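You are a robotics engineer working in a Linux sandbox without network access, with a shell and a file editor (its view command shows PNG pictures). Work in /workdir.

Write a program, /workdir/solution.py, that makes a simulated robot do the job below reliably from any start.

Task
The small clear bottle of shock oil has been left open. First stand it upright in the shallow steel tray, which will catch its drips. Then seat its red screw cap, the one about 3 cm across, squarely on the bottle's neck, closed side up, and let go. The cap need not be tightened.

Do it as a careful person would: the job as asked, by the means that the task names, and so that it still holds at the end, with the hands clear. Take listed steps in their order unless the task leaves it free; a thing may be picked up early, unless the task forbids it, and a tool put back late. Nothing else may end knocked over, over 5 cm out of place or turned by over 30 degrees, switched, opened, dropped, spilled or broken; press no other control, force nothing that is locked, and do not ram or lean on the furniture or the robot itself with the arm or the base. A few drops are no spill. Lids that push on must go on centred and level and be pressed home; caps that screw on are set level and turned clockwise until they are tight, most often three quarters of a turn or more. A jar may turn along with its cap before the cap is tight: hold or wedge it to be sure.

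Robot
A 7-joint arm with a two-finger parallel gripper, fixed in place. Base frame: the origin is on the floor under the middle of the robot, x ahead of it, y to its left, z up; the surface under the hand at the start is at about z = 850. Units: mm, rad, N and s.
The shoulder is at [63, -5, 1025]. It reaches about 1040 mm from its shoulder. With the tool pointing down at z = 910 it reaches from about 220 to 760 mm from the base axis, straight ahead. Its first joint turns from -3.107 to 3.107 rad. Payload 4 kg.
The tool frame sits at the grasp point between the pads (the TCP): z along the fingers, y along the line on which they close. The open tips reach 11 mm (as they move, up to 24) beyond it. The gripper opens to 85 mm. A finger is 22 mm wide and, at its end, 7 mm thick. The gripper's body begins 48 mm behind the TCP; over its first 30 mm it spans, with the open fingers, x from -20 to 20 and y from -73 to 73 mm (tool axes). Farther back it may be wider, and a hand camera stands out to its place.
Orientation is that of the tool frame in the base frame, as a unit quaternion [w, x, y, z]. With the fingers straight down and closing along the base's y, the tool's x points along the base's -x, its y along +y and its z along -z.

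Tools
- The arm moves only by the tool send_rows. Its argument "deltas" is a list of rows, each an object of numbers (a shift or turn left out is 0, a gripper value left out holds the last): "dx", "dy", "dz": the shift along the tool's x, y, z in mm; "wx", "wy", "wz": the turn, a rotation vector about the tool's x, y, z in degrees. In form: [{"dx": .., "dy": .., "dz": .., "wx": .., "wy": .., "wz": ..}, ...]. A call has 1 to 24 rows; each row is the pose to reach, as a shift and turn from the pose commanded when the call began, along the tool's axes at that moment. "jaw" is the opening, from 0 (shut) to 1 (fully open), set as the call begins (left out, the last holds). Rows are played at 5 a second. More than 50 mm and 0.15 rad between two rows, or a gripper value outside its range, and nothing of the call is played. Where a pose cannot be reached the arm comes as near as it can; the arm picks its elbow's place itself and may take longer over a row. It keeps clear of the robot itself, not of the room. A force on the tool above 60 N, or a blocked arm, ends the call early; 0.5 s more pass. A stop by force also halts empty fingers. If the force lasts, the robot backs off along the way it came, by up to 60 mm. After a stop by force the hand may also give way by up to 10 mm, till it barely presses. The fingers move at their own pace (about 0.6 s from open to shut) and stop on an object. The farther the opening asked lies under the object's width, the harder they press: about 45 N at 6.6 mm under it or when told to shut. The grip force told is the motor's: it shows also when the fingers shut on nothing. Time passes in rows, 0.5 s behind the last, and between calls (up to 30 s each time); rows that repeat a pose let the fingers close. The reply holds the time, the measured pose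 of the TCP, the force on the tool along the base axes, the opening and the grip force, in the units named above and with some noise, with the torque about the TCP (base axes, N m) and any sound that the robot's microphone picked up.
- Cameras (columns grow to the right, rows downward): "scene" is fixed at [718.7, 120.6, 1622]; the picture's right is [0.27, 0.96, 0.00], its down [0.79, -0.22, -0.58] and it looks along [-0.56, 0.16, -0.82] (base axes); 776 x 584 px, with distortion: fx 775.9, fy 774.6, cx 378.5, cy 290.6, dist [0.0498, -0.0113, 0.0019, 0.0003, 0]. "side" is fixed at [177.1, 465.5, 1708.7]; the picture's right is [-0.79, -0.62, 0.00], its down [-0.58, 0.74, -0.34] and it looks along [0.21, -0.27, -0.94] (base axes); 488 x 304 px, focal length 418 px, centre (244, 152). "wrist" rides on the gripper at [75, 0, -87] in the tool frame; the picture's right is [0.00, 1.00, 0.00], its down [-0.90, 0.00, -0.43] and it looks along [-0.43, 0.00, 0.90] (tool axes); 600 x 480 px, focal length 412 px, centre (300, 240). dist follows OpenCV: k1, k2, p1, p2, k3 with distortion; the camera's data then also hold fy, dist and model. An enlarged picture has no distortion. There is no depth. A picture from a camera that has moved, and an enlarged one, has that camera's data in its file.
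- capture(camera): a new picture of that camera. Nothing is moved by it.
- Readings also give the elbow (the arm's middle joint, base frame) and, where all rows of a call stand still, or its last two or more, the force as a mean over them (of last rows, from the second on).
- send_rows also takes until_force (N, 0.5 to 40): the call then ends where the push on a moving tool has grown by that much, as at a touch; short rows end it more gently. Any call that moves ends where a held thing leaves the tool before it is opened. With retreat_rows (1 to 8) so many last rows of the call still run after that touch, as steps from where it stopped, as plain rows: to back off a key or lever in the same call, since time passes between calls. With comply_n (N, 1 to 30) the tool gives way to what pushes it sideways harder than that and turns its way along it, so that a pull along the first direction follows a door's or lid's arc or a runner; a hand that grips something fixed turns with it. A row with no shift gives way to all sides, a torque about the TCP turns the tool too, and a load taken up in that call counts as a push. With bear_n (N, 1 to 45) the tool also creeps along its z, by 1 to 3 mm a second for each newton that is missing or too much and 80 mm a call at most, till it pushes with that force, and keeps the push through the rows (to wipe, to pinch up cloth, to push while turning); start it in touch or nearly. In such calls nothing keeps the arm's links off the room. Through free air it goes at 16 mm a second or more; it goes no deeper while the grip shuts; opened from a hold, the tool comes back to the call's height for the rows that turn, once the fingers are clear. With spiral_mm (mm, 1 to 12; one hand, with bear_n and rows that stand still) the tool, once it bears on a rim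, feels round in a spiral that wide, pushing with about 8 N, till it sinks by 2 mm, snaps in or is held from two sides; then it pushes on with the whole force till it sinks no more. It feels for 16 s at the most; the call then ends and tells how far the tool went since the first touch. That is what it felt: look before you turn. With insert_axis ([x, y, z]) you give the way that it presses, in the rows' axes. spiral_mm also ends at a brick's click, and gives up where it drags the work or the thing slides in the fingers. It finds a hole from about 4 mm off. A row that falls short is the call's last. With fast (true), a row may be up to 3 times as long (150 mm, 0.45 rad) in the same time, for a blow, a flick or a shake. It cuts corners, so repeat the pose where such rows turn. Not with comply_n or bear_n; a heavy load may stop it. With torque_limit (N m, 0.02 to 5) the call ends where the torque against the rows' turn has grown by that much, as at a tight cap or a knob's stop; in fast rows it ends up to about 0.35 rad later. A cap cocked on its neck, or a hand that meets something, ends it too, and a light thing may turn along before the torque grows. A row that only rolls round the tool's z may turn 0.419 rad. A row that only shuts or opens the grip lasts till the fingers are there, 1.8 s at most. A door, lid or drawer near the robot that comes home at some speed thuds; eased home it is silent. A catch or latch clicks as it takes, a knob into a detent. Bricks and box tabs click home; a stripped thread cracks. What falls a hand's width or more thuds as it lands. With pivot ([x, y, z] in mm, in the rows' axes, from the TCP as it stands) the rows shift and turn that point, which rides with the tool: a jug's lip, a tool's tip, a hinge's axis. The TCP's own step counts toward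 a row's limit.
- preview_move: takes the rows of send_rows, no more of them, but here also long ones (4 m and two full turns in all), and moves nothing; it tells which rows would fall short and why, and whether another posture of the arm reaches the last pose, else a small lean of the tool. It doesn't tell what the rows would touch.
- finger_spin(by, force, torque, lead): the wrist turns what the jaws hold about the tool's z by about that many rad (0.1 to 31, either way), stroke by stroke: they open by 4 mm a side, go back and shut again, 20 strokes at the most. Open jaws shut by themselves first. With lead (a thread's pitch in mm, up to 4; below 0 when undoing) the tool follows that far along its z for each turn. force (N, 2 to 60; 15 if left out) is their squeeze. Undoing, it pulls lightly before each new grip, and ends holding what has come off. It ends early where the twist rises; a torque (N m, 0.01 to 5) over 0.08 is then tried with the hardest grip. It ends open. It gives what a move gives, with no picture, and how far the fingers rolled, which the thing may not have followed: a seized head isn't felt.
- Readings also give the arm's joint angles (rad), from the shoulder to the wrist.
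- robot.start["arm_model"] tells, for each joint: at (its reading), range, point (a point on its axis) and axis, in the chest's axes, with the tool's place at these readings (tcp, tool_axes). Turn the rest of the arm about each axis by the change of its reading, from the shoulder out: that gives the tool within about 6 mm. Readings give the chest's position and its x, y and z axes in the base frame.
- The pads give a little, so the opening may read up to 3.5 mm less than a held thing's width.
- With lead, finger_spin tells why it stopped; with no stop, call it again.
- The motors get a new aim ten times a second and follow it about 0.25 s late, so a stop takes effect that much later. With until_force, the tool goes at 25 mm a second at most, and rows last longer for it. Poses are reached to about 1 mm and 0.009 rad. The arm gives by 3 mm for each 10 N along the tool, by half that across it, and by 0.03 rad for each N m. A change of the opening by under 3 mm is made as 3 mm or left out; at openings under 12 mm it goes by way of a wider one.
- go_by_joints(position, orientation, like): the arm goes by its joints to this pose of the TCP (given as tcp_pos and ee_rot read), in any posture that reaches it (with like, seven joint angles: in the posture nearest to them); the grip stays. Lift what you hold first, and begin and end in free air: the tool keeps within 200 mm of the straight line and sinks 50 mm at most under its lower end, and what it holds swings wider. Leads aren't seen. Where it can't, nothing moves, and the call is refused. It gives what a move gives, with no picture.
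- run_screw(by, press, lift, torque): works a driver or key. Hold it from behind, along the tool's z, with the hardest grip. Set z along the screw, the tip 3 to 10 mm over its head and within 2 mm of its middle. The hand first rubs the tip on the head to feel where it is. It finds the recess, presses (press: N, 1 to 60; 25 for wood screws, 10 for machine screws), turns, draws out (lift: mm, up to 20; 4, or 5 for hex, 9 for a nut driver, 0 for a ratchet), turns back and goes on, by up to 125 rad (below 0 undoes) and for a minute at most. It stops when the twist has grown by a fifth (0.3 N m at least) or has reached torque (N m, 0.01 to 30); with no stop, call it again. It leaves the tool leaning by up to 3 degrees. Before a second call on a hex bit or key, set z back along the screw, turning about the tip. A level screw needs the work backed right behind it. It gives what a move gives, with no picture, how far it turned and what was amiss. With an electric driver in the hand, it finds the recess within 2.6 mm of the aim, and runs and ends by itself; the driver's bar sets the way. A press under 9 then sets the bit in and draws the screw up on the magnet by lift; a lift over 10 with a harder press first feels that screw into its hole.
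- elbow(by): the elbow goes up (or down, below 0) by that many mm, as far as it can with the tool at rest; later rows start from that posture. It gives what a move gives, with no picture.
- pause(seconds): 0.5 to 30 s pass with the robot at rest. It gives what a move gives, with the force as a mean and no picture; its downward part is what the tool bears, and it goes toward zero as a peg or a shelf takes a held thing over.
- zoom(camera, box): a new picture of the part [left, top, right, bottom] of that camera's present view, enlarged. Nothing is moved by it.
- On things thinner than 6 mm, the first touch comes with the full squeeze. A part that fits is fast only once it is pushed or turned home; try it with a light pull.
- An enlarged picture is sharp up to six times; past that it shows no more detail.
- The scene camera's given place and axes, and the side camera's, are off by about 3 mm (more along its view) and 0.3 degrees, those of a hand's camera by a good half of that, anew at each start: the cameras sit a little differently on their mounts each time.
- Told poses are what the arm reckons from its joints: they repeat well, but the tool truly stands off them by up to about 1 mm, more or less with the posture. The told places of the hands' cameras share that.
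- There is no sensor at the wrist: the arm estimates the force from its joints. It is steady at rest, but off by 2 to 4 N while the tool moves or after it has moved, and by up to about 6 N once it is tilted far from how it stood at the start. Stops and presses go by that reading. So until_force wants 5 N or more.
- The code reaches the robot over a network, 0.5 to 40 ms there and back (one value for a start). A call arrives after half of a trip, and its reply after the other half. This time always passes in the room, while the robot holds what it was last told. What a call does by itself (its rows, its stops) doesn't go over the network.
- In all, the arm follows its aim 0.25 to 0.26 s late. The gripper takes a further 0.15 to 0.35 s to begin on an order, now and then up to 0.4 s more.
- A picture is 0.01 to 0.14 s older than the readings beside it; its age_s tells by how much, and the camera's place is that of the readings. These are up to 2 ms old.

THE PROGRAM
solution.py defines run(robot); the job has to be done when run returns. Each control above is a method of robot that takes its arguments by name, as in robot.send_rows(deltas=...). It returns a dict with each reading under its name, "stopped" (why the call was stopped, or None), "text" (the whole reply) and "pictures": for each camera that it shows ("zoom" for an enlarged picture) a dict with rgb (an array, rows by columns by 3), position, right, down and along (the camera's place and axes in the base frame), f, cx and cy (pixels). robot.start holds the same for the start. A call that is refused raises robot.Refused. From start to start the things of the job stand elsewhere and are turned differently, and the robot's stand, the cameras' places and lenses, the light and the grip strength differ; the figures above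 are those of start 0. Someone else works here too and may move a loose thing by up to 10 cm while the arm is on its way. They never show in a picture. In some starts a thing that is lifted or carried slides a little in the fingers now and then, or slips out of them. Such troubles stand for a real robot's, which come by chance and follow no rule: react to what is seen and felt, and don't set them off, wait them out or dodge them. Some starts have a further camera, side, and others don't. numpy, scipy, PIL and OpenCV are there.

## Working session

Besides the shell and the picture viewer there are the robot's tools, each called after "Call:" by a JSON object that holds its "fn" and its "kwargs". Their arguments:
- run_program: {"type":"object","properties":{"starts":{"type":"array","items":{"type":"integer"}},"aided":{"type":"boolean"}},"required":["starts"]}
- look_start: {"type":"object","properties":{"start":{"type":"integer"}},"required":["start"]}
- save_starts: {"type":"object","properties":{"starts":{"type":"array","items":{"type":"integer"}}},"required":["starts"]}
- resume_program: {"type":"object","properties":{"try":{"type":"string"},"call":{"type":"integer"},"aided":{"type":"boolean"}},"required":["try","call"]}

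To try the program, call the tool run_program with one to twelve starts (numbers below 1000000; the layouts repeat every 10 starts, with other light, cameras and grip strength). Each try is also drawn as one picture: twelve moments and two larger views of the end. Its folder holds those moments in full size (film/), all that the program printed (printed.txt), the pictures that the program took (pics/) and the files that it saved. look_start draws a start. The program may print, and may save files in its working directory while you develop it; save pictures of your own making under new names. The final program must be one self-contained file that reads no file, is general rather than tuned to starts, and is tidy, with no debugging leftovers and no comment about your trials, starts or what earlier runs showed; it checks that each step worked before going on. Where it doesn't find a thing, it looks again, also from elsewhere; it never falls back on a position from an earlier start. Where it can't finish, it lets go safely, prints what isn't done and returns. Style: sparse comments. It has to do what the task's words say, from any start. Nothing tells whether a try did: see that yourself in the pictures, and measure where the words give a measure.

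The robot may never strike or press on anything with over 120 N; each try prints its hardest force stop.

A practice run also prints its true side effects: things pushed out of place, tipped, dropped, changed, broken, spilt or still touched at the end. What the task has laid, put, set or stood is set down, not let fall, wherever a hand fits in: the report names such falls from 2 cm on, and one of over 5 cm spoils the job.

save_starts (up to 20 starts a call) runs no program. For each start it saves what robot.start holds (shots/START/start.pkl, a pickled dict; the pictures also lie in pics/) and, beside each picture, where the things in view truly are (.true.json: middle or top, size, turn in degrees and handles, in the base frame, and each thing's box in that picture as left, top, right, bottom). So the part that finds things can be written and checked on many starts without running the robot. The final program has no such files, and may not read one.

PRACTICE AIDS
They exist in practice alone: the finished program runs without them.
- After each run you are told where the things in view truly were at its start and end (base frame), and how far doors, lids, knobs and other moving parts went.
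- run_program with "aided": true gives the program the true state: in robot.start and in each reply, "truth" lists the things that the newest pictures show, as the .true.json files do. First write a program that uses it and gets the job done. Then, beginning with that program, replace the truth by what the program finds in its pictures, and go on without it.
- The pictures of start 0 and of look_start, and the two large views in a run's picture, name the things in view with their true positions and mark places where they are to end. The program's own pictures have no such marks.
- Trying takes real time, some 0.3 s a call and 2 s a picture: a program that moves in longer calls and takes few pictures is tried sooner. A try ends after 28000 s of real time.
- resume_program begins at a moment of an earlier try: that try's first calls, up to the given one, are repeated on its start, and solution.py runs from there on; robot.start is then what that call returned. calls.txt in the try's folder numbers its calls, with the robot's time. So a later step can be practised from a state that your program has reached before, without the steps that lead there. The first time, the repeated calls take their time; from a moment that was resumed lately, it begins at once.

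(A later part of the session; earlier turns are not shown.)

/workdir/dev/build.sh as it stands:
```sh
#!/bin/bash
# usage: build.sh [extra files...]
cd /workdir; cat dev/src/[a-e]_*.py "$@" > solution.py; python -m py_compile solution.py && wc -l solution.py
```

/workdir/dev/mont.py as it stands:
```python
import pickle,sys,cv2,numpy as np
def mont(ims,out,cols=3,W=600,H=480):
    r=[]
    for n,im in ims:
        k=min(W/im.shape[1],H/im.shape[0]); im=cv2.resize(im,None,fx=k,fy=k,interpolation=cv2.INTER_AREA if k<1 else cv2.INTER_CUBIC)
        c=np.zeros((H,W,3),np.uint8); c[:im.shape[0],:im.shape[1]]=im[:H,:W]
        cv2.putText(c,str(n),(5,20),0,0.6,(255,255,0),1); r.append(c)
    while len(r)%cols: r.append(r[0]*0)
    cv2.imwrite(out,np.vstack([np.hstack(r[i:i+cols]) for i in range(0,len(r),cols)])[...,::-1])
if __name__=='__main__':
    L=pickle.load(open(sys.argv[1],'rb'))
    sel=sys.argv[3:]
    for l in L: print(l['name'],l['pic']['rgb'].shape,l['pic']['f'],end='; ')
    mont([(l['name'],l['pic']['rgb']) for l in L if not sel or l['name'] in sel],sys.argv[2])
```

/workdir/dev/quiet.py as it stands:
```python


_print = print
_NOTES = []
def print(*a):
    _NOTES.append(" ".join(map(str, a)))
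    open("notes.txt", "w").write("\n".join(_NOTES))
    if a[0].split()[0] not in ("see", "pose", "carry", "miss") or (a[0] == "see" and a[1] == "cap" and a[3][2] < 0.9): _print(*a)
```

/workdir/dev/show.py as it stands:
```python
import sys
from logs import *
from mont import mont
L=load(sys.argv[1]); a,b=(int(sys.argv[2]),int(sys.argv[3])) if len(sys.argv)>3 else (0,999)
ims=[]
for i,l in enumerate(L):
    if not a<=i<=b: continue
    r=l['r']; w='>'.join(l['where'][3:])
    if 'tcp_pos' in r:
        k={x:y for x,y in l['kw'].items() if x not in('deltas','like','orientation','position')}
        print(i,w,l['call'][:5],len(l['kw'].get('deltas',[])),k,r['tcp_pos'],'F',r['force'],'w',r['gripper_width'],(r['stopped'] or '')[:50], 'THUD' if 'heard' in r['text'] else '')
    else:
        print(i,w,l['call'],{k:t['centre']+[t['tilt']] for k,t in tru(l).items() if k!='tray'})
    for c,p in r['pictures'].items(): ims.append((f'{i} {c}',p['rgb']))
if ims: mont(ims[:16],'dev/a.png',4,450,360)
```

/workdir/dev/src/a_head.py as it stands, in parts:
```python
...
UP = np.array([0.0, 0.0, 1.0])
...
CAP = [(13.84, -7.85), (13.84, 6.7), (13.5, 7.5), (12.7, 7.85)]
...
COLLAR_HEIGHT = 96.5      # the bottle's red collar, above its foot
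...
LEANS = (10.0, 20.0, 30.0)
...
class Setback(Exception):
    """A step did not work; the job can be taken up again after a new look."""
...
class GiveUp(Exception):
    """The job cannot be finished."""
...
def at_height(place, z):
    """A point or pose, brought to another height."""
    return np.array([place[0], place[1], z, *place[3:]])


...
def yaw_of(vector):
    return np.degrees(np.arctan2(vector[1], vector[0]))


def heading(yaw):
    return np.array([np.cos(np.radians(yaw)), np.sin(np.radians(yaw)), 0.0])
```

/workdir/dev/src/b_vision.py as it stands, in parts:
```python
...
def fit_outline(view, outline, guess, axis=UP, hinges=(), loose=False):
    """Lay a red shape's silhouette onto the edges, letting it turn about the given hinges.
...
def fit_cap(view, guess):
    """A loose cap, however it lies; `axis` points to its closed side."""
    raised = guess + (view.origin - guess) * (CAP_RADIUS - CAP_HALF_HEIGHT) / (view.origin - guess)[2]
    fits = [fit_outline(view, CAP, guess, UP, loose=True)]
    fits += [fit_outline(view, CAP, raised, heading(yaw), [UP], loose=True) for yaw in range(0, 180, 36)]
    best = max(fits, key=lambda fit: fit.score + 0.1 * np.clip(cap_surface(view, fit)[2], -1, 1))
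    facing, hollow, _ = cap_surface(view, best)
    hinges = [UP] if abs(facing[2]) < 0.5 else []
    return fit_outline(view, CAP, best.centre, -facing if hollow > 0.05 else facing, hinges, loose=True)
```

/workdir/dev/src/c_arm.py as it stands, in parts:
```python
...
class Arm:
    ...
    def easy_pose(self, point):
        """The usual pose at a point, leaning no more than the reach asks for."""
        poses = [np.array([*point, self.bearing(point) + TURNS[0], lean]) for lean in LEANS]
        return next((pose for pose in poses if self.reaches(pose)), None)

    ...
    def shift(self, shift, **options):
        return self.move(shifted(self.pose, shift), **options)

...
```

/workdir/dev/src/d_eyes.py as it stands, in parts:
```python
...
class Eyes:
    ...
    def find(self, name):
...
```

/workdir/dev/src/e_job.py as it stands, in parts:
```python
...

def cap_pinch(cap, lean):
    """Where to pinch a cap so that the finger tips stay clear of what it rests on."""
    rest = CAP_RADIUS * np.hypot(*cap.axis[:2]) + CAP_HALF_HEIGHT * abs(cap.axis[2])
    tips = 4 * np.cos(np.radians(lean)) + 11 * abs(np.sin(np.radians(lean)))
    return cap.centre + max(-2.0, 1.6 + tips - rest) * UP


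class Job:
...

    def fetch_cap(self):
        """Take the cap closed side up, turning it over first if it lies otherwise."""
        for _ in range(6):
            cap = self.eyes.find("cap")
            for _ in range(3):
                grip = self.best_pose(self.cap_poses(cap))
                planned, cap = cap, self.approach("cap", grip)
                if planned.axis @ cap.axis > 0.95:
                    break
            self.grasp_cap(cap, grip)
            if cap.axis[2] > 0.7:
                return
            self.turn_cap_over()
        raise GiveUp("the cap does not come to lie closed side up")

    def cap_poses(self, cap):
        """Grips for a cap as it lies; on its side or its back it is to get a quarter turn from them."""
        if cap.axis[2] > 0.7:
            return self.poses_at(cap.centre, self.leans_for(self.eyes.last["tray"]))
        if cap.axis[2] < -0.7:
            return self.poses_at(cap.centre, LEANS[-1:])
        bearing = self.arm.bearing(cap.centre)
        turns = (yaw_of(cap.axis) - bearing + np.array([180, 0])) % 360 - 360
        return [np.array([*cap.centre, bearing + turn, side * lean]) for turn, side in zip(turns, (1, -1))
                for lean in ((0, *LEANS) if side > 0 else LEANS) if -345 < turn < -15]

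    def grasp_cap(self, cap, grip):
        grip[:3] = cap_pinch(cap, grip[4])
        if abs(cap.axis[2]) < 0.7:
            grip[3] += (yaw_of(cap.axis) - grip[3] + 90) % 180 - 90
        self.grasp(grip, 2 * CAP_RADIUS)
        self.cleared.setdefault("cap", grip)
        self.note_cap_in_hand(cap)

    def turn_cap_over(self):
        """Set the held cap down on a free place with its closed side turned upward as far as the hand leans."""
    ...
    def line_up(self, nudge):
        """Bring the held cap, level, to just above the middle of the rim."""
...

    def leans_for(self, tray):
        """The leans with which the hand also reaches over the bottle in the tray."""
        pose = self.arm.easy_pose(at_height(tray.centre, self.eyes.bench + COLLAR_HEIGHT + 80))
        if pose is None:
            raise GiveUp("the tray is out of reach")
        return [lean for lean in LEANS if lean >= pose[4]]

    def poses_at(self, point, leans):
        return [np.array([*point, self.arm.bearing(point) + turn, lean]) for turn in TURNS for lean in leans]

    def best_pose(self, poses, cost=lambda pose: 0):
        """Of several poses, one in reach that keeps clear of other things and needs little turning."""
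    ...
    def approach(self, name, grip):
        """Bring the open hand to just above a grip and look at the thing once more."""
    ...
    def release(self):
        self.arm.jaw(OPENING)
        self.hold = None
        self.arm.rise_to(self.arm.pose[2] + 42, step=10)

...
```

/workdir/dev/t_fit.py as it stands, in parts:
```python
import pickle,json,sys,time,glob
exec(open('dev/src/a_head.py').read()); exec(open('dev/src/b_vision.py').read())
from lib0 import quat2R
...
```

```bash
cd /workdir; tail -n 32 runs/018_start31/notes.txt; echo; python dev/show.py runs/018_start31 118 161 | cut -c1-190
```

```text
see bottle [477.4 491.5 948.1] [0. 0. 1.] 0.99
see tray [478.2 492.4 870. ] [-0.71  0.71  0.  ] 0.96
see cap [604.8 249.6 858.4] [0. 0. 1.] 0.97
pose [605. 250. 858.  -5.  30.] -30 0 0
see cap [602.5 249.6 859.8] [0. 0. 1.] 0.84
pose [602. 250. 864. -95. -52.] -120 0 0
carry 0 0 0 0
see cap [601.7 253.1 869.3] [-0.09 -1.    0.  ] 0.98
pose [602. 253. 869. -95. -10.] -120 0 0
see cap [601.1 252.4 864.6] [0.11 0.99 0.  ] 0.97
pose [601. 252. 865. -96.  10.] -121 0 0
see cap [601.  251.4 863.7] [-0.1 -1.   0. ] 1.0
pose [601. 251. 864. -96. -10.] -120 0 0
see cap [601.2 252.6 863.7] [0.1 1.  0. ] 0.97
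pose [602. 250. 864. -95. -52.] -120 0 0
carry 0 0 0 0
see cap [602.  239.7 858.2] [ 0.  0. -1.] 0.93
pose [602. 240. 858.  -6.  30.] -30 0 0
see cap [599.5 239.6 859.6] [ 0.  0. -1.] 0.92
pose [602. 250. 864. -95. -52.] -120 0 0
carry 0 0 0 0
see cap [602.1 251.6 869.6] [-0.08 -1.    0.  ] 0.96
pose [602. 252. 870. -95. -10.] -119 0 0
see cap [601.6 250.5 864.3] [0.09 1.   0.  ] 1.0
pose [602. 250. 864. -95.  10.] -120 0 0
see cap [601.8 250.1 863.6] [0.1 1.  0. ] 1.0
pose [602. 250. 864. -95. -52.] -120 0 0
carry 0 0 0 0
see cap [603.7 243.3 858.9] [0. 0. 1.] 0.93
pose [604. 243. 859.  -6.  10.] -30 0 0
see cap [602.8 243.2 858.2] [0. 0. 1.] 0.91
Not done: the cap is not seated on the bottle (a place is out of reach).
118 cap_bottle>_fetch>fetch_cap>approach>move>play>settle pause 0 {'seconds': 0.5} [601.4, 247.5, 928.7] F [-0.4, 0.6, 0.6] w 49.7  
119 cap_bottle>_fetch>fetch_cap>approach>see>look capture {'bot': [475.0, 490.0, 908.0, 0], 'cap': [602.0, 251.0, 864.0, 90]}
120 cap_bottle>_fetch>fetch_cap>approach>see>measure>magnify zoom {'bot': [475.0, 490.0, 908.0, 0], 'cap': [602.0, 251.0, 864.0, 90]}
121 cap_bottle>_fetch>fetch_cap>approach>rise_to>move>play send_ 7 {} [589.0, 243.0, 1108.9] F [1.9, 1.1, 0.2] w 49.7  
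122 cap_bottle>_fetch>fetch_cap>approach>jaw send_ 2 {'jaw': 0.5882352941176471} [589.2, 242.9, 1108.4] F [1.9, 1.2, 0.2] w 49.7  
123 cap_bottle>_fetch>fetch_cap>approach>move>play send_ 5 {} [538.8, 224.9, 1109.7] F [1.2, 0.9, -0.8] w 49.7  
124 cap_bottle>_fetch>fetch_cap>approach>move>play>settle pause 0 {'seconds': 0.5} [538.9, 224.9, 1109.5] F [1.1, 0.9, -0.8] w 49.7  
125 cap_bottle>_fetch>fetch_cap>approach>move>play send_ 7 {'until_force': 10.0} [601.6, 252.7, 922.6] F [0.0, 1.2, -0.4] w 49.7  
126 cap_bottle>_fetch>fetch_cap>approach>move>play>settle pause 0 {'seconds': 0.5} [601.6, 252.7, 922.9] F [-0.1, 1.4, -0.6] w 49.7  
127 cap_bottle>_fetch>fetch_cap>approach>see>look capture {'bot': [475.0, 490.0, 908.0, 0], 'cap': [602.0, 251.0, 864.0, 90]}
128 cap_bottle>_fetch>fetch_cap>approach>see>measure>magnify zoom {'bot': [475.0, 490.0, 908.0, 0], 'cap': [602.0, 251.0, 864.0, 90]}
129 cap_bottle>_fetch>fetch_cap>grasp_cap>grasp>move>play send_ 2 {} [601.6, 252.7, 922.8] F [-0.4, 1.5, -0.3] w 49.7  
130 cap_bottle>_fetch>fetch_cap>grasp_cap>grasp>move>play send_ 10 {'until_force': 8.0} [602.2, 253.5, 880.3] F [0.1, 0.0, 1.5] w 49.7  
131 cap_bottle>_fetch>fetch_cap>grasp_cap>grasp>jaw send_ 2 {'jaw': 0.2832941176470588} [602.2, 253.5, 880.4] F [-0.1, 0.1, 1.4] w 27.5  
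132 cap_bottle>_fetch>fetch_cap>turn_cap_over>carry>rise_to>move>play send_ 4 {} [602.3, 253.1, 904.4] F [-0.6, 0.4, -1.1] w 27.5  
133 cap_bottle>_fetch>fetch_cap>turn_cap_over>carry>move>play send_ 12 {} [600.6, 234.6, 897.9] F [1.3, 1.4, 0.4] w 27.5  
134 cap_bottle>_fetch>fetch_cap>turn_cap_over>set_down>move>play send_ 4 {'until_force': 5.0} [601.0, 234.8, 887.5] F [1.5, 0.2, 1.8] w 27.5  
135 cap_bottle>_fetch>fetch_cap>turn_cap_over>set_down>move>play send_ 13 {'until_force': 5.0} [601.1, 234.8, 873.5] F [1.6, 0.4, 2.5] w 27.5 stopped in row 11: the force on the tool changed
136 cap_bottle>_fetch>fetch_cap>turn_cap_over>set_down>move>play>settle pause 0 {'seconds': 0.5} [601.2, 234.8, 873.7] F [1.4, 0.6, 1.6] w 27.5  
137 cap_bottle>_fetch>fetch_cap>turn_cap_over>jaw send_ 2 {'jaw': 0.38235294117647056} [601.2, 234.8, 873.6] F [1.1, 0.5, 1.1] w 32.4  
138 cap_bottle>_fetch>fetch_cap>turn_cap_over>release>jaw send_ 2 {'jaw': 0.5882352941176471} [601.2, 234.8, 873.6] F [1.4, 0.5, 1.1] w 50.4  
139 cap_bottle>_fetch>fetch_cap>turn_cap_over>release>rise_to>move>play send_ 6 {} [601.1, 235.1, 915.3] F [0.2, 0.7, -0.2] w 50.4  
140 cap_bottle>_fetch>fetch_cap>find>go_over>rise_to>move>play send_ 7 {} [601.1, 234.1, 1102.4] F [0.4, 0.7, 0.9] w 50.4  
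141 cap_bottle>_fetch>fetch_cap>find>go_over>move>play send_ 20 {} [549.6, 251.9, 1108.8] F [0.6, 0.1, -0.1] w 50.4  
142 cap_bottle>_fetch>fetch_cap>find>see>look capture {'bot': [475.0, 490.0, 908.0, 0], 'cap': [601.0, 243.0, 858.0, 0]}
143 cap_bottle>_fetch>fetch_cap>find>see>measure>magnify zoom {'bot': [475.0, 490.0, 908.0, 0], 'cap': [601.0, 243.0, 858.0, 0]}
144 cap_bottle>_fetch>fetch_cap>approach>jaw send_ 2 {'jaw': 0.5882352941176471} [549.6, 252.1, 1108.6] F [0.8, 0.0, -0.1] w 50.4  
145 cap_bottle>_fetch>fetch_cap>approach>move>play send_ 3 {} [600.0, 243.9, 1108.0] F [0.2, 0.5, -1.0] w 50.4  
146 cap_bottle>_fetch>fetch_cap>approach>move>play send_ 7 {'until_force': 10.0} [599.9, 243.8, 916.9] F [-1.0, 1.4, -0.6] w 50.4  
147 cap_bottle>_fetch>fetch_cap>approach>see>look capture {'bot': [475.0, 490.0, 908.0, 0], 'cap': [601.0, 243.0, 858.0, 0]}
148 cap_bottle>_fetch>fetch_cap>approach>see>measure>magnify zoom {'bot': [475.0, 490.0, 908.0, 0], 'cap': [601.0, 243.0, 858.0, 0]}
149 cap_bottle>_fetch>fetch_cap>grasp_cap>grasp>move>play send_ 2 {} [599.3, 243.3, 917.9] F [-0.7, 1.3, -0.4] w 50.4  
150 cap_bottle>_fetch>fetch_cap>grasp_cap>grasp>move>play send_ 10 {'until_force': 8.0} [598.7, 244.3, 876.5] F [1.0, 0.3, 0.5] w 50.4  
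151 cap_bottle>_fetch>fetch_cap>grasp_cap>grasp>move>play>settle pause 0 {'seconds': 0.5} [598.9, 244.3, 876.9] F [1.2, 0.4, 0.5] w 50.4  
152 cap_bottle>_fetch>fetch_cap>grasp_cap>grasp>jaw send_ 2 {'jaw': 0.2832941176470588} [598.9, 244.3, 876.8] F [1.1, 0.2, 0.6] w 27.5  
153 rise_to>move>play send_ 5 {} [599.8, 243.9, 908.4] F [0.4, 1.1, -1.9] w 27.5  
154 move>play send_ 2 {} [599.7, 243.9, 908.1] F [0.5, 1.2, -2.1] w 27.5  
155 move>play send_ 2 {} [599.7, 243.5, 906.3] F [0.9, 0.6, -0.5] w 27.5  
156 set_down>move>play send_ 5 {'until_force': 5.0} [599.5, 243.5, 888.6] F [1.0, 0.6, 0.2] w 27.5  
157 set_down>move>play send_ 13 {'until_force': 5.0} [599.3, 244.2, 876.9] F [0.3, 1.2, 1.6] w 27.5 stopped in row 10: the force on the tool changed b 
158 set_down>move>play>settle pause 0 {'seconds': 0.5} [599.5, 244.1, 876.9] F [0.7, 1.1, 1.3] w 27.5  
159 release>jaw send_ 2 {'jaw': 0.5882352941176471} [599.5, 244.1, 876.9] F [0.7, 1.1, 1.3] w 49.7  
160 release>rise_to>move>play send_ 6 {} [599.2, 243.8, 919.3] F [0.2, 0.4, -1.1] w 49.7  
161 rise_to>move>play send_ 7 {} [599.4, 243.5, 1108.1] F [0.5, 0.5, -0.6] w 49.7  
```

View /workdir/dev/a.png

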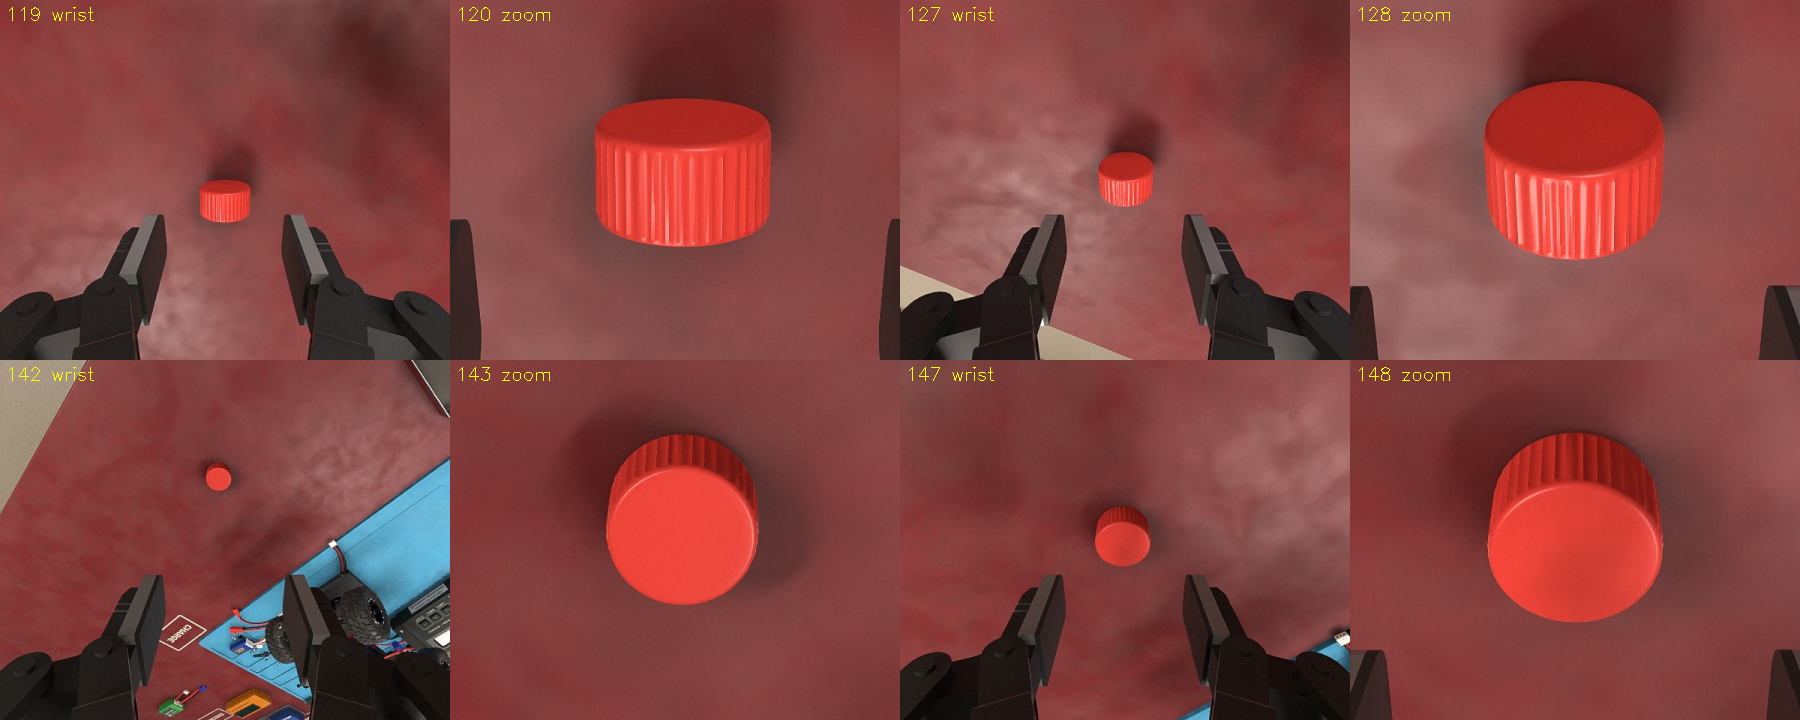

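```bash
cd /workdir; python - <<'E'
def sub(f,a,b,n=1):
    s=open(f).read(); assert s.count(a)==n,(f,a,s.count(a)); open(f,'w').write(s.replace(a,b))
f='dev/src/e_job.py'
s=open(f).read()
a=s.index('    def fetch_cap(self):'); b=s.index('    def grasp_cap(self')
s=s[:a]+'''    def fetch_cap(self):
        """Take the cap closed side up, turning it over first if it lies otherwise."""
        cap = self.eyes.find("cap")
        for _ in range(8):
            if on_its_side(cap):
                # Only a hand that leans ahead shows clearly which end is the open one.
                cap = self.approach("cap", self.best_pose(self.poses_along(cap, LEANS, LEANS)))
            grip = self.best_pose(self.cap_poses(cap))
            planned, cap = cap, self.approach("cap", grip)
            agreement = planned.axis @ cap.axis
            if abs(agreement) < 0.9:
                continue
            if on_its_side(cap):
                cap = cap._replace(axis=np.sign(agreement) * cap.axis)
            self.grasp_cap(cap, grip)
            if cap.axis[2] > 0.7:
                return
            self.turn_cap_over()
            cap = self.eyes.find("cap")
        raise GiveUp("the cap does not come to lie closed side up")

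    def cap_poses(self, cap):
        """Grips for a cap as it lies; on its side or its back it is to get a quarter turn from them."""
        if on_its_side(cap):
            return self.poses_along(cap, LEANS, np.negative(LEANS))
        return self.poses_at(cap.centre, self.leans_for(self.eyes.last["bottle"]) if cap.axis[2] > 0 else LEANS[-1:])

    def poses_along(self, cap, leans_at_closed_end, leans_at_open_end):
        bearing = self.arm.bearing(cap.centre)
        turns = (yaw_of(cap.axis) - bearing + np.array([180, 0])) % 360 - 360
        return [np.array([*cap.centre, bearing + turn, lean])
                for turn, leans in zip(turns, (leans_at_closed_end, leans_at_open_end))
                for lean in leans if -345 < turn < -15]

'''+s[b:]
open(f,'w').write(s)
sub(f,'''def cap_pinch(cap, lean):''','''def on_its_side(cap):
    return abs(cap.axis[2]) < 0.7


def cap_pinch(cap, lean):''')
sub(f,'''        if abs(cap.axis[2]) < 0.7:
            grip[3]''','''        if on_its_side(cap):
            grip[3]''')
sub(f,'''    def leans_for(self, tray):
        """The leans with which the hand also reaches over the bottle in the tray."""
        pose = self.arm.easy_pose(at_height(tray.centre, self.eyes.bench + COLLAR_HEIGHT + 80))
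        if pose is None:
            raise GiveUp("the tray is out of reach")
        return [lean for lean in LEANS if lean >= pose[4]]
''','''    def leans_for(self, goal):
        """The leans with which the hand also reaches well over a bottle that stands at a goal."""
        pose = self.arm.easy_pose(at_height(goal.centre, self.eyes.bench + COLLAR_HEIGHT + 90))
        return [lean for lean in LEANS if lean >= (LEANS[-1] if pose is None else pose[4])]
''')
sub('dev/src/b_vision.py','''    hinges = [UP] if abs(facing[2]) < 0.5 else []
    return fit_outline(view, CAP, best.centre, -facing if hollow > 0.05 else facing, hinges, loose=True)
''','''    hinges, most = ([UP], 0.05) if abs(facing[2]) < 0.5 else ([], 0.11)
    return fit_outline(view, CAP, best.centre, -facing if hollow > most else facing, hinges, loose=True)
''')
E
cat > dev/exp_cocked.py <<'E'


_seat0 = Job.seat_cap
def _seat(self):
    n = self.n = getattr(self, "n", 0) + 1
    arm = self.arm
    if n == 1:
        mode = int(self.eyes.last["tray"].centre[1]) % 3
        _print("mode", mode)
        if mode == 0:
            _seat0(self)
        else:
            self.line_up(heading(arm.pose[3] + 70) * (2.0 if mode == 1 else 3.5))
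            arm.shift(-8 * UP, step=1.5, touch=5.0)
        self.release()
        raise Setback("test")
    _seat0(self)
Job.seat_cap = _seat
E
dev/build.sh dev/exp_cocked.py dev/quiet.py dev/logger.py
```

```text
1074 solution.py
```

Call:
{"fn": "run_program", "kwargs": {"starts": [20,21,22,23,24,31], "aided": true}}

```text
start 20: the program ran to its end; ended at 170 s after 166 calls; force stops 0; side effects: none; picture: runs/019_start20/film.png
truly, at the start (base frame, mm): shock oil bottle middle [455.0, 391.0, 906.0], turned -8.0 degrees; steel parts tray top [314.0, 399.0, 852.0], turned -45.0 degrees; lid middle [441.0, 158.0, 858.0], turned -45.0 degrees; steel parts tray middle [314.0, 399.0, 860.0], turned -45.0 degrees
truly, at the end (base frame, mm): shock oil bottle middle [315.0, 401.0, 908.0], turned 5.0 degrees; steel parts tray top [314.0, 399.0, 852.0], turned -45.0 degrees; lid middle [314.0, 407.0, 967.0], turned -6.0 degrees
truly, parts that move: front right wheel turns from 0 (shut) to 360 (open) degrees: -0 at the start, -0 to -0 on the way, -0 at the end; right steering knuckle turns from 0 (shut) to 28 (open) degrees: 0 at the start, 0 to 0 on the way, 0 at the end; steering tie rod turns from 0 (shut) to 30 (open) degrees: -0 at the start, -0 to -0 on the way, -0 at the end; steering servo arm turns from 0 (shut) to 30 (open) degrees: 0 at the start, 0 to 0 on the way, 0 at the end; battery strap turns from 0 (shut) to 180 (open) degrees: 180 at the start, 180 to 180 on the way, 180 at the end; front left wheel turns from 0 (shut) to 360 (open) degrees: -0 at the start, -0 to -0 on the way, -0 at the end; radio power switch slides from 0 (shut) to 10 (open) mm: 0 at the start, 0 to 0 on the way, 0 at the end; steering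 stick turns from 0 (shut) to 25 (open) degrees: -0 at the start, -0 to -0 on the way, -0 at the end
mode 2
Looking again: test
see cap [436.6 156.1 863.8] [-1. -0. -0.] 0.0
see cap [309.6 410.2 873.1] [-0.58  0.81  0.  ] 0.33
see cap [797.4 253.7 865.3] [ 0.31 -0.95  0.  ] 0.4
see cap [205.7 479.6 863.8] [-0.81  0.59  0.  ] 0.0
see cap [489.2 793.  841.8] [-0.67  0.74  0.  ] 0.41
see cap [472.7 847.7 891.7] [-0.68  0.73  0.  ] 0.33
see cap [375.8 759.5 902.4] [-0.8  0.6  0. ] 0.17
see cap [465.8 801.3 856. ] [ 0.71 -0.71  0.  ] 0.37
see cap [536.7 789.4 874.4] [-0.76  0.65  0.  ] 0.33
see cap [412.1 612.4 981.8] [-0.71 -0.7   0.  ] 0.35
see cap [675.6 452.9 863.8] [-0.31 -0.95 -0.  ] 0.0
see cap [226.6 412.4 863.8] [-0.31 -0.95 -0.  ] 0.0
see cap [ 628.7 -109.8  890.7] [-0.74 -0.68  0.  ] 0.34
Not done: the cap is not seated on the bottle (the cap is not to be found).

start 21: the program ran to its end; ended at 163 s after 153 calls; force stops 0; side effects: none; picture: runs/019_start21/film.png
truly, at the start (base frame, mm): shock oil bottle middle [501.0, 364.0, 906.0], turned -175.0 degrees; steel parts tray top [475.0, 490.0, 852.0], turned -45.0 degrees; lid middle [602.0, 249.0, 858.0], turned -45.0 degrees; steering tie rod middle [741.0, 342.0, 957.0], turned to -0.0 degrees (shut 0.0, open 30.0)
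truly, at the end (base frame, mm): shock oil bottle middle [477.0, 492.0, 908.0], turned -165.0 degrees; steel parts tray top [475.0, 490.0, 852.0], turned -45.0 degrees; lid middle [477.0, 495.0, 968.0], turned -18.0 degrees
truly, parts that move: steering tie rod turns from 0 (shut) to 30 (open) degrees: -0 at the start, -0 to -0 on the way, -0 at the end; front right wheel turns from 0 (shut) to 360 (open) degrees: -0 at the start, -0 to -0 on the way, -0 at the end; battery strap turns from 0 (shut) to 180 (open) degrees: 180 at the start, 180 to 180 on the way, 180 at the end; radio power switch slides from 0 (shut) to 10 (open) mm: 0 at the start, 0 to 0 on the way, 0 at the end; steering stick turns from 0 (shut) to 25 (open) degrees: -0 at the start, -0 to -0 on the way, -0 at the end; front left wheel turns from 0 (shut) to 360 (open) degrees: -0 at the start, -0 to -0 on the way, -0 at the end; left steering knuckle turns from 0 (shut) to 28 (open) degrees: 0 at the start, 0 to 0 on the way, 0 at the end; throttle stick turns from 0 (shut) to 25 (open) degrees: 0 at the start, 0 to 0 on the way, 0 at the end
mode 1
Looking again: test
Not done: the bottle is not in the tray, nor capped (the bottle is not to be found).

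start 22: the program ran to its end; ended at 98 s after 87 calls; force stops 0; side effects: none; picture: runs/019_start22/film.png
truly, at the start (base frame, mm): shock oil bottle middle [571.0, 392.0, 906.0], turned 38.0 degrees; steel parts tray top [363.0, 448.0, 852.0], turned -45.0 degrees; lid middle [490.0, 207.0, 858.0], turned -45.0 degrees; steel parts tray middle [363.0, 448.0, 860.0], turned -45.0 degrees
truly, at the end (base frame, mm): shock oil bottle middle [362.0, 447.0, 908.0], turned 56.0 degrees; steel parts tray top [363.0, 448.0, 852.0], turned -45.0 degrees; lid middle [362.0, 447.0, 963.0], turned -21.0 degrees; steel parts tray middle [363.0, 448.0, 860.0], turned -45.0 degrees; front right wheel middle [679.0, 425.0, 966.0], turned to -0.0 degrees (shut 0.0, open 360.0); steering tie rod middle [706.0, 377.0, 957.0], turned to -0.0 degrees (shut 0.0, open 30.0); steering servo arm middle [712.0, 382.0, 962.0], turned to 0.0 degrees (shut 0.0, open 30.0); battery strap middle [738.0, 500.0, 1003.0], turned to 180.0 degrees (shut 0.0, open 180.0)
truly, parts that move: front right wheel turns from 0 (shut) to 360 (open) degrees: -0 at the start, -0 to -0 on the way, -0 at the end; steering tie rod turns from 0 (shut) to 30 (open) degrees: -0 at the start, -0 to -0 on the way, -0 at the end; steering servo arm turns from 0 (shut) to 30 (open) degrees: 0 at the start, 0 to 0 on the way, 0 at the end; battery strap turns from 0 (shut) to 180 (open) degrees: 180 at the start, 180 to 180 on the way, 180 at the end; front left wheel turns from 0 (shut) to 360 (open) degrees: -0 at the start, -0 to -0 on the way, -0 at the end; rear right wheel turns from 0 (shut) to 360 (open) degrees: -0 at the start, -0 to -0 on the way, -0 at the end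; steering stick turns from 0 (shut) to 25 (open) degrees: -0 at the start, -0 to -0 on the way, -0 at the end; throttle stick turns from 0 (shut) to 25 (open) degrees: 0 at the start, 0 to 0 on the way, 0 at the end
mode 0
sank 8.8
Looking again: test
Done: the bottle stands in the tray and its cap sits on the neck.

start 23: the program ran to its end; ended at 243 s after 183 calls; force stops 0; side effects: none; picture: runs/019_start23/film.png
truly, at the start (base frame, mm): shock oil bottle middle [633.0, 120.0, 906.0], turned -132.0 degrees; steel parts tray top [527.0, 470.0, 852.0], turned -45.0 degrees; lid middle [654.0, 230.0, 858.0], turned -45.0 degrees
truly, at the end (base frame, mm): shock oil bottle middle [525.0, 473.0, 908.0], turned -89.0 degrees; steel parts tray top [527.0, 470.0, 852.0], turned -45.0 degrees; lid middle [497.0, 674.0, 864.0], turned 111.0 degrees; cleaning brush middle [339.0, 764.0, 867.0], turned 35.0 degrees; radio power switch middle [548.0, 733.0, 892.0], slid to 0.0 (shut 0.0, open 10.0); throttle stick middle [543.0, 792.0, 913.0], turned to 0.0 degrees (shut 0.0, open 25.0); steering stick middle [608.0, 727.0, 913.0], turned to -0.0 degrees (shut 0.0, open 25.0); radio transmitter middle [575.0, 759.0, 869.0], turned -45.0 degrees; steel parts tray middle [527.0, 470.0, 860.0], turned -45.0 degrees; sponge middle [431.0, 856.0, 866.0]; pickup body shell middle [307.0, 951.0, 888.0], turned -45.0 degrees; large battery pack middle [763.0, 638.0, 863.0], turned 163.0 degrees
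truly, parts that move: front right wheel turns from 0 (shut) to 360 (open) degrees: -0 at the start, -0 to -0 on the way, -0 at the end; right steering knuckle turns from 0 (shut) to 28 (open) degrees: 0 at the start, 0 to 0 on the way, 0 at the end; battery strap turns from 0 (shut) to 180 (open) degrees: 180 at the start, 180 to 180 on the way, 180 at the end; radio power switch slides from 0 (shut) to 10 (open) mm: 0 at the start, 0 to 0 on the way, 0 at the end; steering stick turns from 0 (shut) to 25 (open) degrees: -0 at the start, -0 to -0 on the way, -0 at the end; steering tie rod turns from 0 (shut) to 30 (open) degrees: -0 at the start, -0 to -0 on the way, -0 at the end; steering servo arm turns from 0 (shut) to 30 (open) degrees: 0 at the start, 0 to 0 on the way, 0 at the end; left steering knuckle turns from 0 (shut) to 28 (open) degrees: 0 at the start, 0 to 0 on the way, 0 at the end
Looking again: stopped in row 4: the held thing left the tool; the commanded pose is now the measured one
Looking again: stopped in row 4: the held thing left the tool; the commanded pose is now the measured one
Looking again: stopped in row 4: the held thing left the tool; the commanded pose is now the measured one
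Looking again: stopped in row 4: the held thing left the tool; the commanded pose is now the measured one
Looking again: stopped in row 6: the held thing left the tool; the commanded pose is now the measured one
mode 2
Looking again: test
see cap [639.6 274.1 863.8] [-0.31  0.95  0.  ] 0.0
see cap [494.8 675.4 865.8] [-0.94 -0.35  0.  ] 0.99
Not done: the cap is not seated on the bottle (a place is out of reach).

start 24: the program ran to its end; ended at 99 s after 88 calls; force stops 0; side effects: none; picture: runs/019_start24/film.png
truly, at the start (base frame, mm): shock oil bottle middle [452.0, 246.0, 906.0], turned -107.0 degrees; steel parts tray top [343.0, 357.0, 852.0], turned -45.0 degrees; lid middle [470.0, 117.0, 858.0], turned -45.0 degrees; steel parts tray middle [343.0, 357.0, 860.0], turned -45.0 degrees
truly, at the end (base frame, mm): shock oil bottle middle [344.0, 359.0, 908.0], turned -87.0 degrees; steel parts tray top [343.0, 357.0, 852.0], turned -45.0 degrees; lid middle [344.0, 359.0, 963.0], turned -9.0 degrees; steel parts tray middle [343.0, 357.0, 860.0], turned -45.0 degrees; front right wheel middle [679.0, 354.0, 966.0], turned to -0.0 degrees (shut 0.0, open 360.0); right steering knuckle middle [687.0, 347.0, 963.0], turned to 0.0 degrees (shut 0.0, open 28.0); steering tie rod middle [706.0, 307.0, 957.0], turned to -0.0 degrees (shut 0.0, open 30.0); steering servo arm middle [712.0, 311.0, 962.0], turned to 0.0 degrees (shut 0.0, open 30.0)
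truly, parts that move: front right wheel turns from 0 (shut) to 360 (open) degrees: -0 at the start, -0 to -0 on the way, -0 at the end; right steering knuckle turns from 0 (shut) to 28 (open) degrees: 0 at the start, 0 to 0 on the way, 0 at the end; steering tie rod turns from 0 (shut) to 30 (open) degrees: -0 at the start, -0 to -0 on the way, -0 at the end; steering servo arm turns from 0 (shut) to 30 (open) degrees: 0 at the start, 0 to 0 on the way, 0 at the end; front left wheel turns from 0 (shut) to 360 (open) degrees: -0 at the start, -0 to -0 on the way, -0 at the end; battery strap turns from 0 (shut) to 180 (open) degrees: 180 at the start, 180 to 180 on the way, 180 at the end; radio power switch slides from 0 (shut) to 10 (open) mm: 0 at the start, 0 to 0 on the way, 0 at the end
mode 0
sank 8.7
Looking again: test
Done: the bottle stands in the tray and its cap sits on the neck.

start 31: the program ran to its end; ended at 274 s after 197 calls; force stops 0; side effects: none; picture: runs/019_start31/film.png
truly, at the start (base frame, mm): shock oil bottle middle [501.0, 364.0, 906.0], turned -175.0 degrees; steel parts tray top [475.0, 490.0, 852.0], turned -45.0 degrees; lid middle [602.0, 249.0, 858.0], turned -45.0 degrees
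truly, at the end (base frame, mm): shock oil bottle middle [473.0, 489.0, 908.0], turned -165.0 degrees; steel parts tray top [475.0, 490.0, 852.0], turned -45.0 degrees; lid middle [473.0, 489.0, 963.0], turned -32.0 degrees; steel parts tray middle [475.0, 490.0, 860.0], turned -45.0 degrees; front right wheel middle [714.0, 390.0, 966.0], turned to -0.0 degrees (shut 0.0, open 360.0); right steering knuckle middle [722.0, 382.0, 963.0], turned to 0.0 degrees (shut 0.0, open 28.0); battery strap middle [773.0, 465.0, 1003.0], turned to 180.0 degrees (shut 0.0, open 180.0); cream pack plug middle [776.0, 483.0, 1009.0], turned 142.0 degrees; steering tie rod middle [741.0, 342.0, 957.0], turned to -0.0 degrees (shut 0.0, open 30.0); radio power switch middle [513.0, 768.0, 892.0], slid to 0.0 (shut 0.0, open 10.0); steering stick middle [572.0, 762.0, 913.0], turned to 0.0 degrees (shut 0.0, open 25.0); pack wire middle [791.0, 460.0, 1002.0]; pack wire middle [794.0, 463.0, 1003.0]; light kit lead middle [727.0, 395.0, 859.0], turned -45.0 degrees; radio transmitter middle [540.0, 795.0, 869.0], turned -45.0 degrees; battery pack middle [819.0, 422.0, 989.0], turned -45.0 degrees
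truly, parts that move: front right wheel turns from 0 (shut) to 360 (open) degrees: -0 at the start, -0 to -0 on the way, -0 at the end; right steering knuckle turns from 0 (shut) to 28 (open) degrees: 0 at the start, 0 to 0 on the way, 0 at the end; battery strap turns from 0 (shut) to 180 (open) degrees: 180 at the start, 180 to 180 on the way, 180 at the end; steering tie rod turns from 0 (shut) to 30 (open) degrees: -0 at the start, -0 to -0 on the way, -0 at the end; radio power switch slides from 0 (shut) to 10 (open) mm: 0 at the start, 0 to 0 on the way, 0 at the end; steering stick turns from 0 (shut) to 25 (open) degrees: -0 at the start, -0 to -0 on the way, 0 at the end; throttle stick turns from 0 (shut) to 25 (open) degrees: 0 at the start, 0 to 0 on the way, -0 at the end; front left wheel turns from 0 (shut) to 360 (open) degrees: -0 at the start, -0 to -0 on the way, -0 at the end
mode 2
Looking again: test
see cap [600.2 249.5 863.8] [-0.31  0.95  0.  ] 0.0
see cap [842.5 262.8 879.5] [0.79 0.62 0.  ] 0.39
see cap [633.6 334.9 863.8] [-0.81  0.59  0.  ] 0.0
see cap [373.  674.6 859.1] [ 0.  0. -1.] 0.95
see cap [372.4 673.8 858.9] [ 0.  0. -1.] 0.88
see cap [600.3 245.9 869.2] [0.09 1.   0.  ] 0.98
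see cap [599.6 244.4 863.5] [0.08 1.   0.  ] 1.0
see cap [599.7 244.4 863.6] [0.09 1.   0.  ] 1.0
Looking again: stopped in row 6: the held thing left the tool; the commanded pose is now the measured one
sank 9.0
final [-0.4  -0.14 15.99] [-0.003  0.004  1.   ] 0.93 1.0
Done: the bottle stands in the tray and its cap sits on the neck.
```

```bash
cd /workdir; head -n 40 runs/019_start23/notes.txt; echo; python dev/show.py runs/019_start23 10 48 | cut -c1-210
```

```text
see tray [524.8 473.7 870. ] [-0.71  0.71  0.  ] 0.97
see bottle [633.  121.2 946.4] [0. 0. 1.] 1.0
pose [633. 121. 953. -18.  20.] -30 0 0
see bottle [632.9 121.1 946.7] [0. 0. 1.] 0.98
pose [525. 474. 955.  16.  20.] -30 0 0
carry 0
Looking again: stopped in row 4: the held thing left the tool; the commanded pose is now the measured one
see tray [524.8 473.7 870. ] [-0.71  0.71  0.  ] 0.96
see bottle [633.6 123.  946.3] [0. 0. 1.] 1.0
pose [634. 123. 953. -18.  20.] -30 0 0
see bottle [634.  122.5 947. ] [0. 0. 1.] 0.97
pose [525. 474. 955.  16.  20.] -30 0 0
carry 0
Looking again: stopped in row 4: the held thing left the tool; the commanded pose is now the measured one
see tray [524.8 473.7 870. ] [-0.71  0.71  0.  ] 0.96
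see bottle [633.6 122.9 946.5] [0. 0. 1.] 1.0
pose [634. 123. 953. -18.  20.] -30 0 0
see bottle [633.8 122.5 946.6] [0. 0. 1.] 0.98
pose [525. 474. 955.  16.  20.] -30 0 0
carry 0
Looking again: stopped in row 4: the held thing left the tool; the commanded pose is now the measured one
see tray [524.8 473.7 870. ] [-0.71  0.71  0.  ] 0.96
see bottle [633.  122.5 946.2] [0. 0. 1.] 1.0
pose [633. 123. 953. -18.  20.] -30 0 0
see bottle [633.3 122.5 946.6] [0. 0. 1.] 0.98
pose [525. 474. 955.  16.  20.] -30 0 0
carry 0
Looking again: stopped in row 4: the held thing left the tool; the commanded pose is now the measured one
see tray [524.8 473.7 870. ] [-0.71  0.71  0.  ] 0.96
see bottle [633.9 128.3 946.6] [0. 0. 1.] 1.0
pose [634. 128. 953. -17.  20.] -30 0 0
see bottle [633.9 127.9 946.7] [0. 0. 1.] 0.98
pose [525. 474. 955.  16.  20.] -30 0 0
carry 0
see tray [527.3 473.7 870. ] [-0.71  0.71  0.  ] 0.9
see bottle [524.3 474.2 948.6] [0. 0. 1.] 1.0
see tray [525.4 473.3 870. ] [-0.71  0.71  0.  ] 0.89
see cap [653.  232.1 859.3] [0. 0. 1.] 0.95
pose [653. 232. 859.  -9.  20.] -30 0 0
see cap [652.4 231.6 859.8] [0. 0. 1.] 0.82

10 stand_bottle>find>leads>spot>look capture {'bot': [633.0, 120.0, 906.0, 0], 'cap': [654.0, 230.0, 858.0, 0]}
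11 stand_bottle>find>leads>spot>look capture {'bot': [633.0, 120.0, 906.0, 0], 'cap': [654.0, 230.0, 858.0, 0]}
12 stand_bottle>find>go_over>move>play send_ 12 {} [587.0, 135.2, 1108.0] F [-2.3, 0.7, -0.4] w 85.1  
13 stand_bottle>find>see>look capture {'bot': [633.0, 120.0, 906.0, 0], 'cap': [654.0, 230.0, 858.0, 0]}
14 stand_bottle>find>see>measure>magnify zoom {'bot': [633.0, 120.0, 906.0, 0], 'cap': [654.0, 230.0, 858.0, 0]}
15 stand_bottle>approach>jaw send_ 2 {'jaw': 0.5882352941176471} [586.9, 135.1, 1108.2] F [-2.1, 0.5, -0.6] w 49.9  
16 stand_bottle>approach>move>play send_ 3 {} [626.8, 123.2, 1107.4] F [-0.3, 0.9, 0.0] w 49.9  
17 stand_bottle>approach>move>play send_ 4 {'until_force': 10.0} [626.0, 123.4, 1010.1] F [-0.3, 0.6, -0.4] w 49.9  
18 stand_bottle>approach>move>play>settle pause 0 {'seconds': 0.5} [626.0, 123.4, 1010.4] F [-0.3, 0.3, -0.4] w 49.9  
19 stand_bottle>approach>see>look capture {'bot': [633.0, 120.0, 906.0, 0], 'cap': [654.0, 230.0, 858.0, 0]}
20 stand_bottle>approach>see>measure>magnify zoom {'bot': [633.0, 120.0, 906.0, 0], 'cap': [654.0, 230.0, 858.0, 0]}
21 stand_bottle>grasp>move>play send_ 2 {} [626.8, 124.1, 1010.2] F [-0.2, 0.4, 0.0] w 49.9  
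22 stand_bottle>grasp>move>play>settle pause 0 {'seconds': 0.5} [626.8, 124.0, 1010.3] F [-0.1, 0.4, 0.1] w 49.9  
23 stand_bottle>grasp>move>play send_ 9 {'until_force': 8.0} [626.7, 123.6, 972.5] F [-0.5, -0.1, 2.2] w 49.9  
24 stand_bottle>grasp>jaw send_ 2 {'jaw': 0.2164705882352941} [626.8, 123.7, 972.5] F [-0.7, 0.2, 2.0] w 22.1  
25 stand_bottle>bring_over_tray>carry>rise_to>move>play send_ 4 {} [626.5, 123.4, 1005.2] F [0.0, 1.7, 0.1] w 17.9 stopped in row 4: the held thing left the tool; th 
26 stand_bottle>bring_over_tray>carry>rise_to>move>play>settle pause 0 {'seconds': 0.5} [626.6, 123.4, 1005.0] F [0.1, 1.9, 0.2] w 17.9  
27 let_go>release>jaw send_ 2 {'jaw': 0.5882352941176471} [626.5, 123.4, 1005.0] F [-0.1, 1.8, 0.0] w 49.9  
28 let_go>release>rise_to>move>play send_ 6 {} [625.8, 123.4, 1047.7] F [0.4, 1.0, -0.1] w 49.9  
29 let_go>release>rise_to>move>play>settle pause 0 {'seconds': 0.5} [625.8, 123.5, 1047.3] F [0.3, 1.1, 0.0] w 49.9  
30 let_go>rise_to>move>play send_ 3 {} [626.2, 123.3, 1108.3] F [-0.6, 1.5, 0.6] w 49.9  
31 rise_to>move>play send_ 3 {} [626.0, 123.0, 1157.9] F [0.0, 1.4, 0.3] w 49.9  
32 stand_bottle>find>go_over>move>play send_ 13 {} [470.4, 458.4, 1108.5] F [-0.1, 0.3, -0.1] w 49.9  
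33 stand_bottle>find>see>look capture {'bot': [634.0, 121.0, 906.0, 0], 'cap': [654.0, 230.0, 858.0, 0]}
34 stand_bottle>find>go_over>move>play send_ 12 {} [582.1, 137.2, 1108.8] F [-1.3, 1.0, -0.6] w 49.9  
35 stand_bottle>find>see>look capture {'bot': [634.0, 121.0, 906.0, 0], 'cap': [654.0, 230.0, 858.0, 0]}
36 stand_bottle>find>see>measure>magnify zoom {'bot': [634.0, 121.0, 906.0, 0], 'cap': [654.0, 230.0, 858.0, 0]}
37 stand_bottle>approach>jaw send_ 2 {'jaw': 0.5882352941176471} [582.2, 137.7, 1108.6] F [-1.2, 1.1, -0.7] w 49.9  
38 stand_bottle>approach>move>play send_ 3 {} [627.8, 125.6, 1108.2] F [-0.3, 1.0, -0.1] w 49.9  
39 stand_bottle>approach>move>play send_ 4 {'until_force': 10.0} [627.5, 125.3, 1010.2] F [-1.7, 0.8, 1.2] w 49.9  
40 stand_bottle>approach>see>look capture {'bot': [634.0, 121.0, 906.0, 0], 'cap': [654.0, 230.0, 858.0, 0]}
41 stand_bottle>approach>see>measure>magnify zoom {'bot': [634.0, 121.0, 906.0, 0], 'cap': [654.0, 230.0, 858.0, 0]}
42 stand_bottle>grasp>move>play send_ 2 {} [627.9, 124.1, 1010.5] F [-1.5, 0.8, 1.5] w 49.9  
43 stand_bottle>grasp>move>play send_ 9 {'until_force': 8.0} [628.4, 124.4, 972.6] F [-1.4, 0.3, 0.6] w 49.9  
44 stand_bottle>grasp>jaw send_ 2 {'jaw': 0.2164705882352941} [628.3, 124.3, 972.7] F [-1.3, 0.3, 0.3] w 21.6  
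45 stand_bottle>bring_over_tray>carry>rise_to>move>play send_ 4 {} [627.5, 123.9, 1005.7] F [0.4, 2.5, -0.7] w 18.9 stopped in row 4: the held thing left the tool; th 
46 stand_bottle>bring_over_tray>carry>rise_to>move>play>settle pause 0 {'seconds': 0.5} [627.6, 123.9, 1005.7] F [0.3, 2.4, -0.6] w 18.9  
47 let_go>release>jaw send_ 2 {'jaw': 0.5882352941176471} [627.6, 123.9, 1005.7] F [0.3, 2.6, -0.7] w 49.9  
48 let_go>release>rise_to>move>play send_ 6 {} [628.0, 124.5, 1048.3] F [-0.7, 1.0, 0.4] w 49.9  
```

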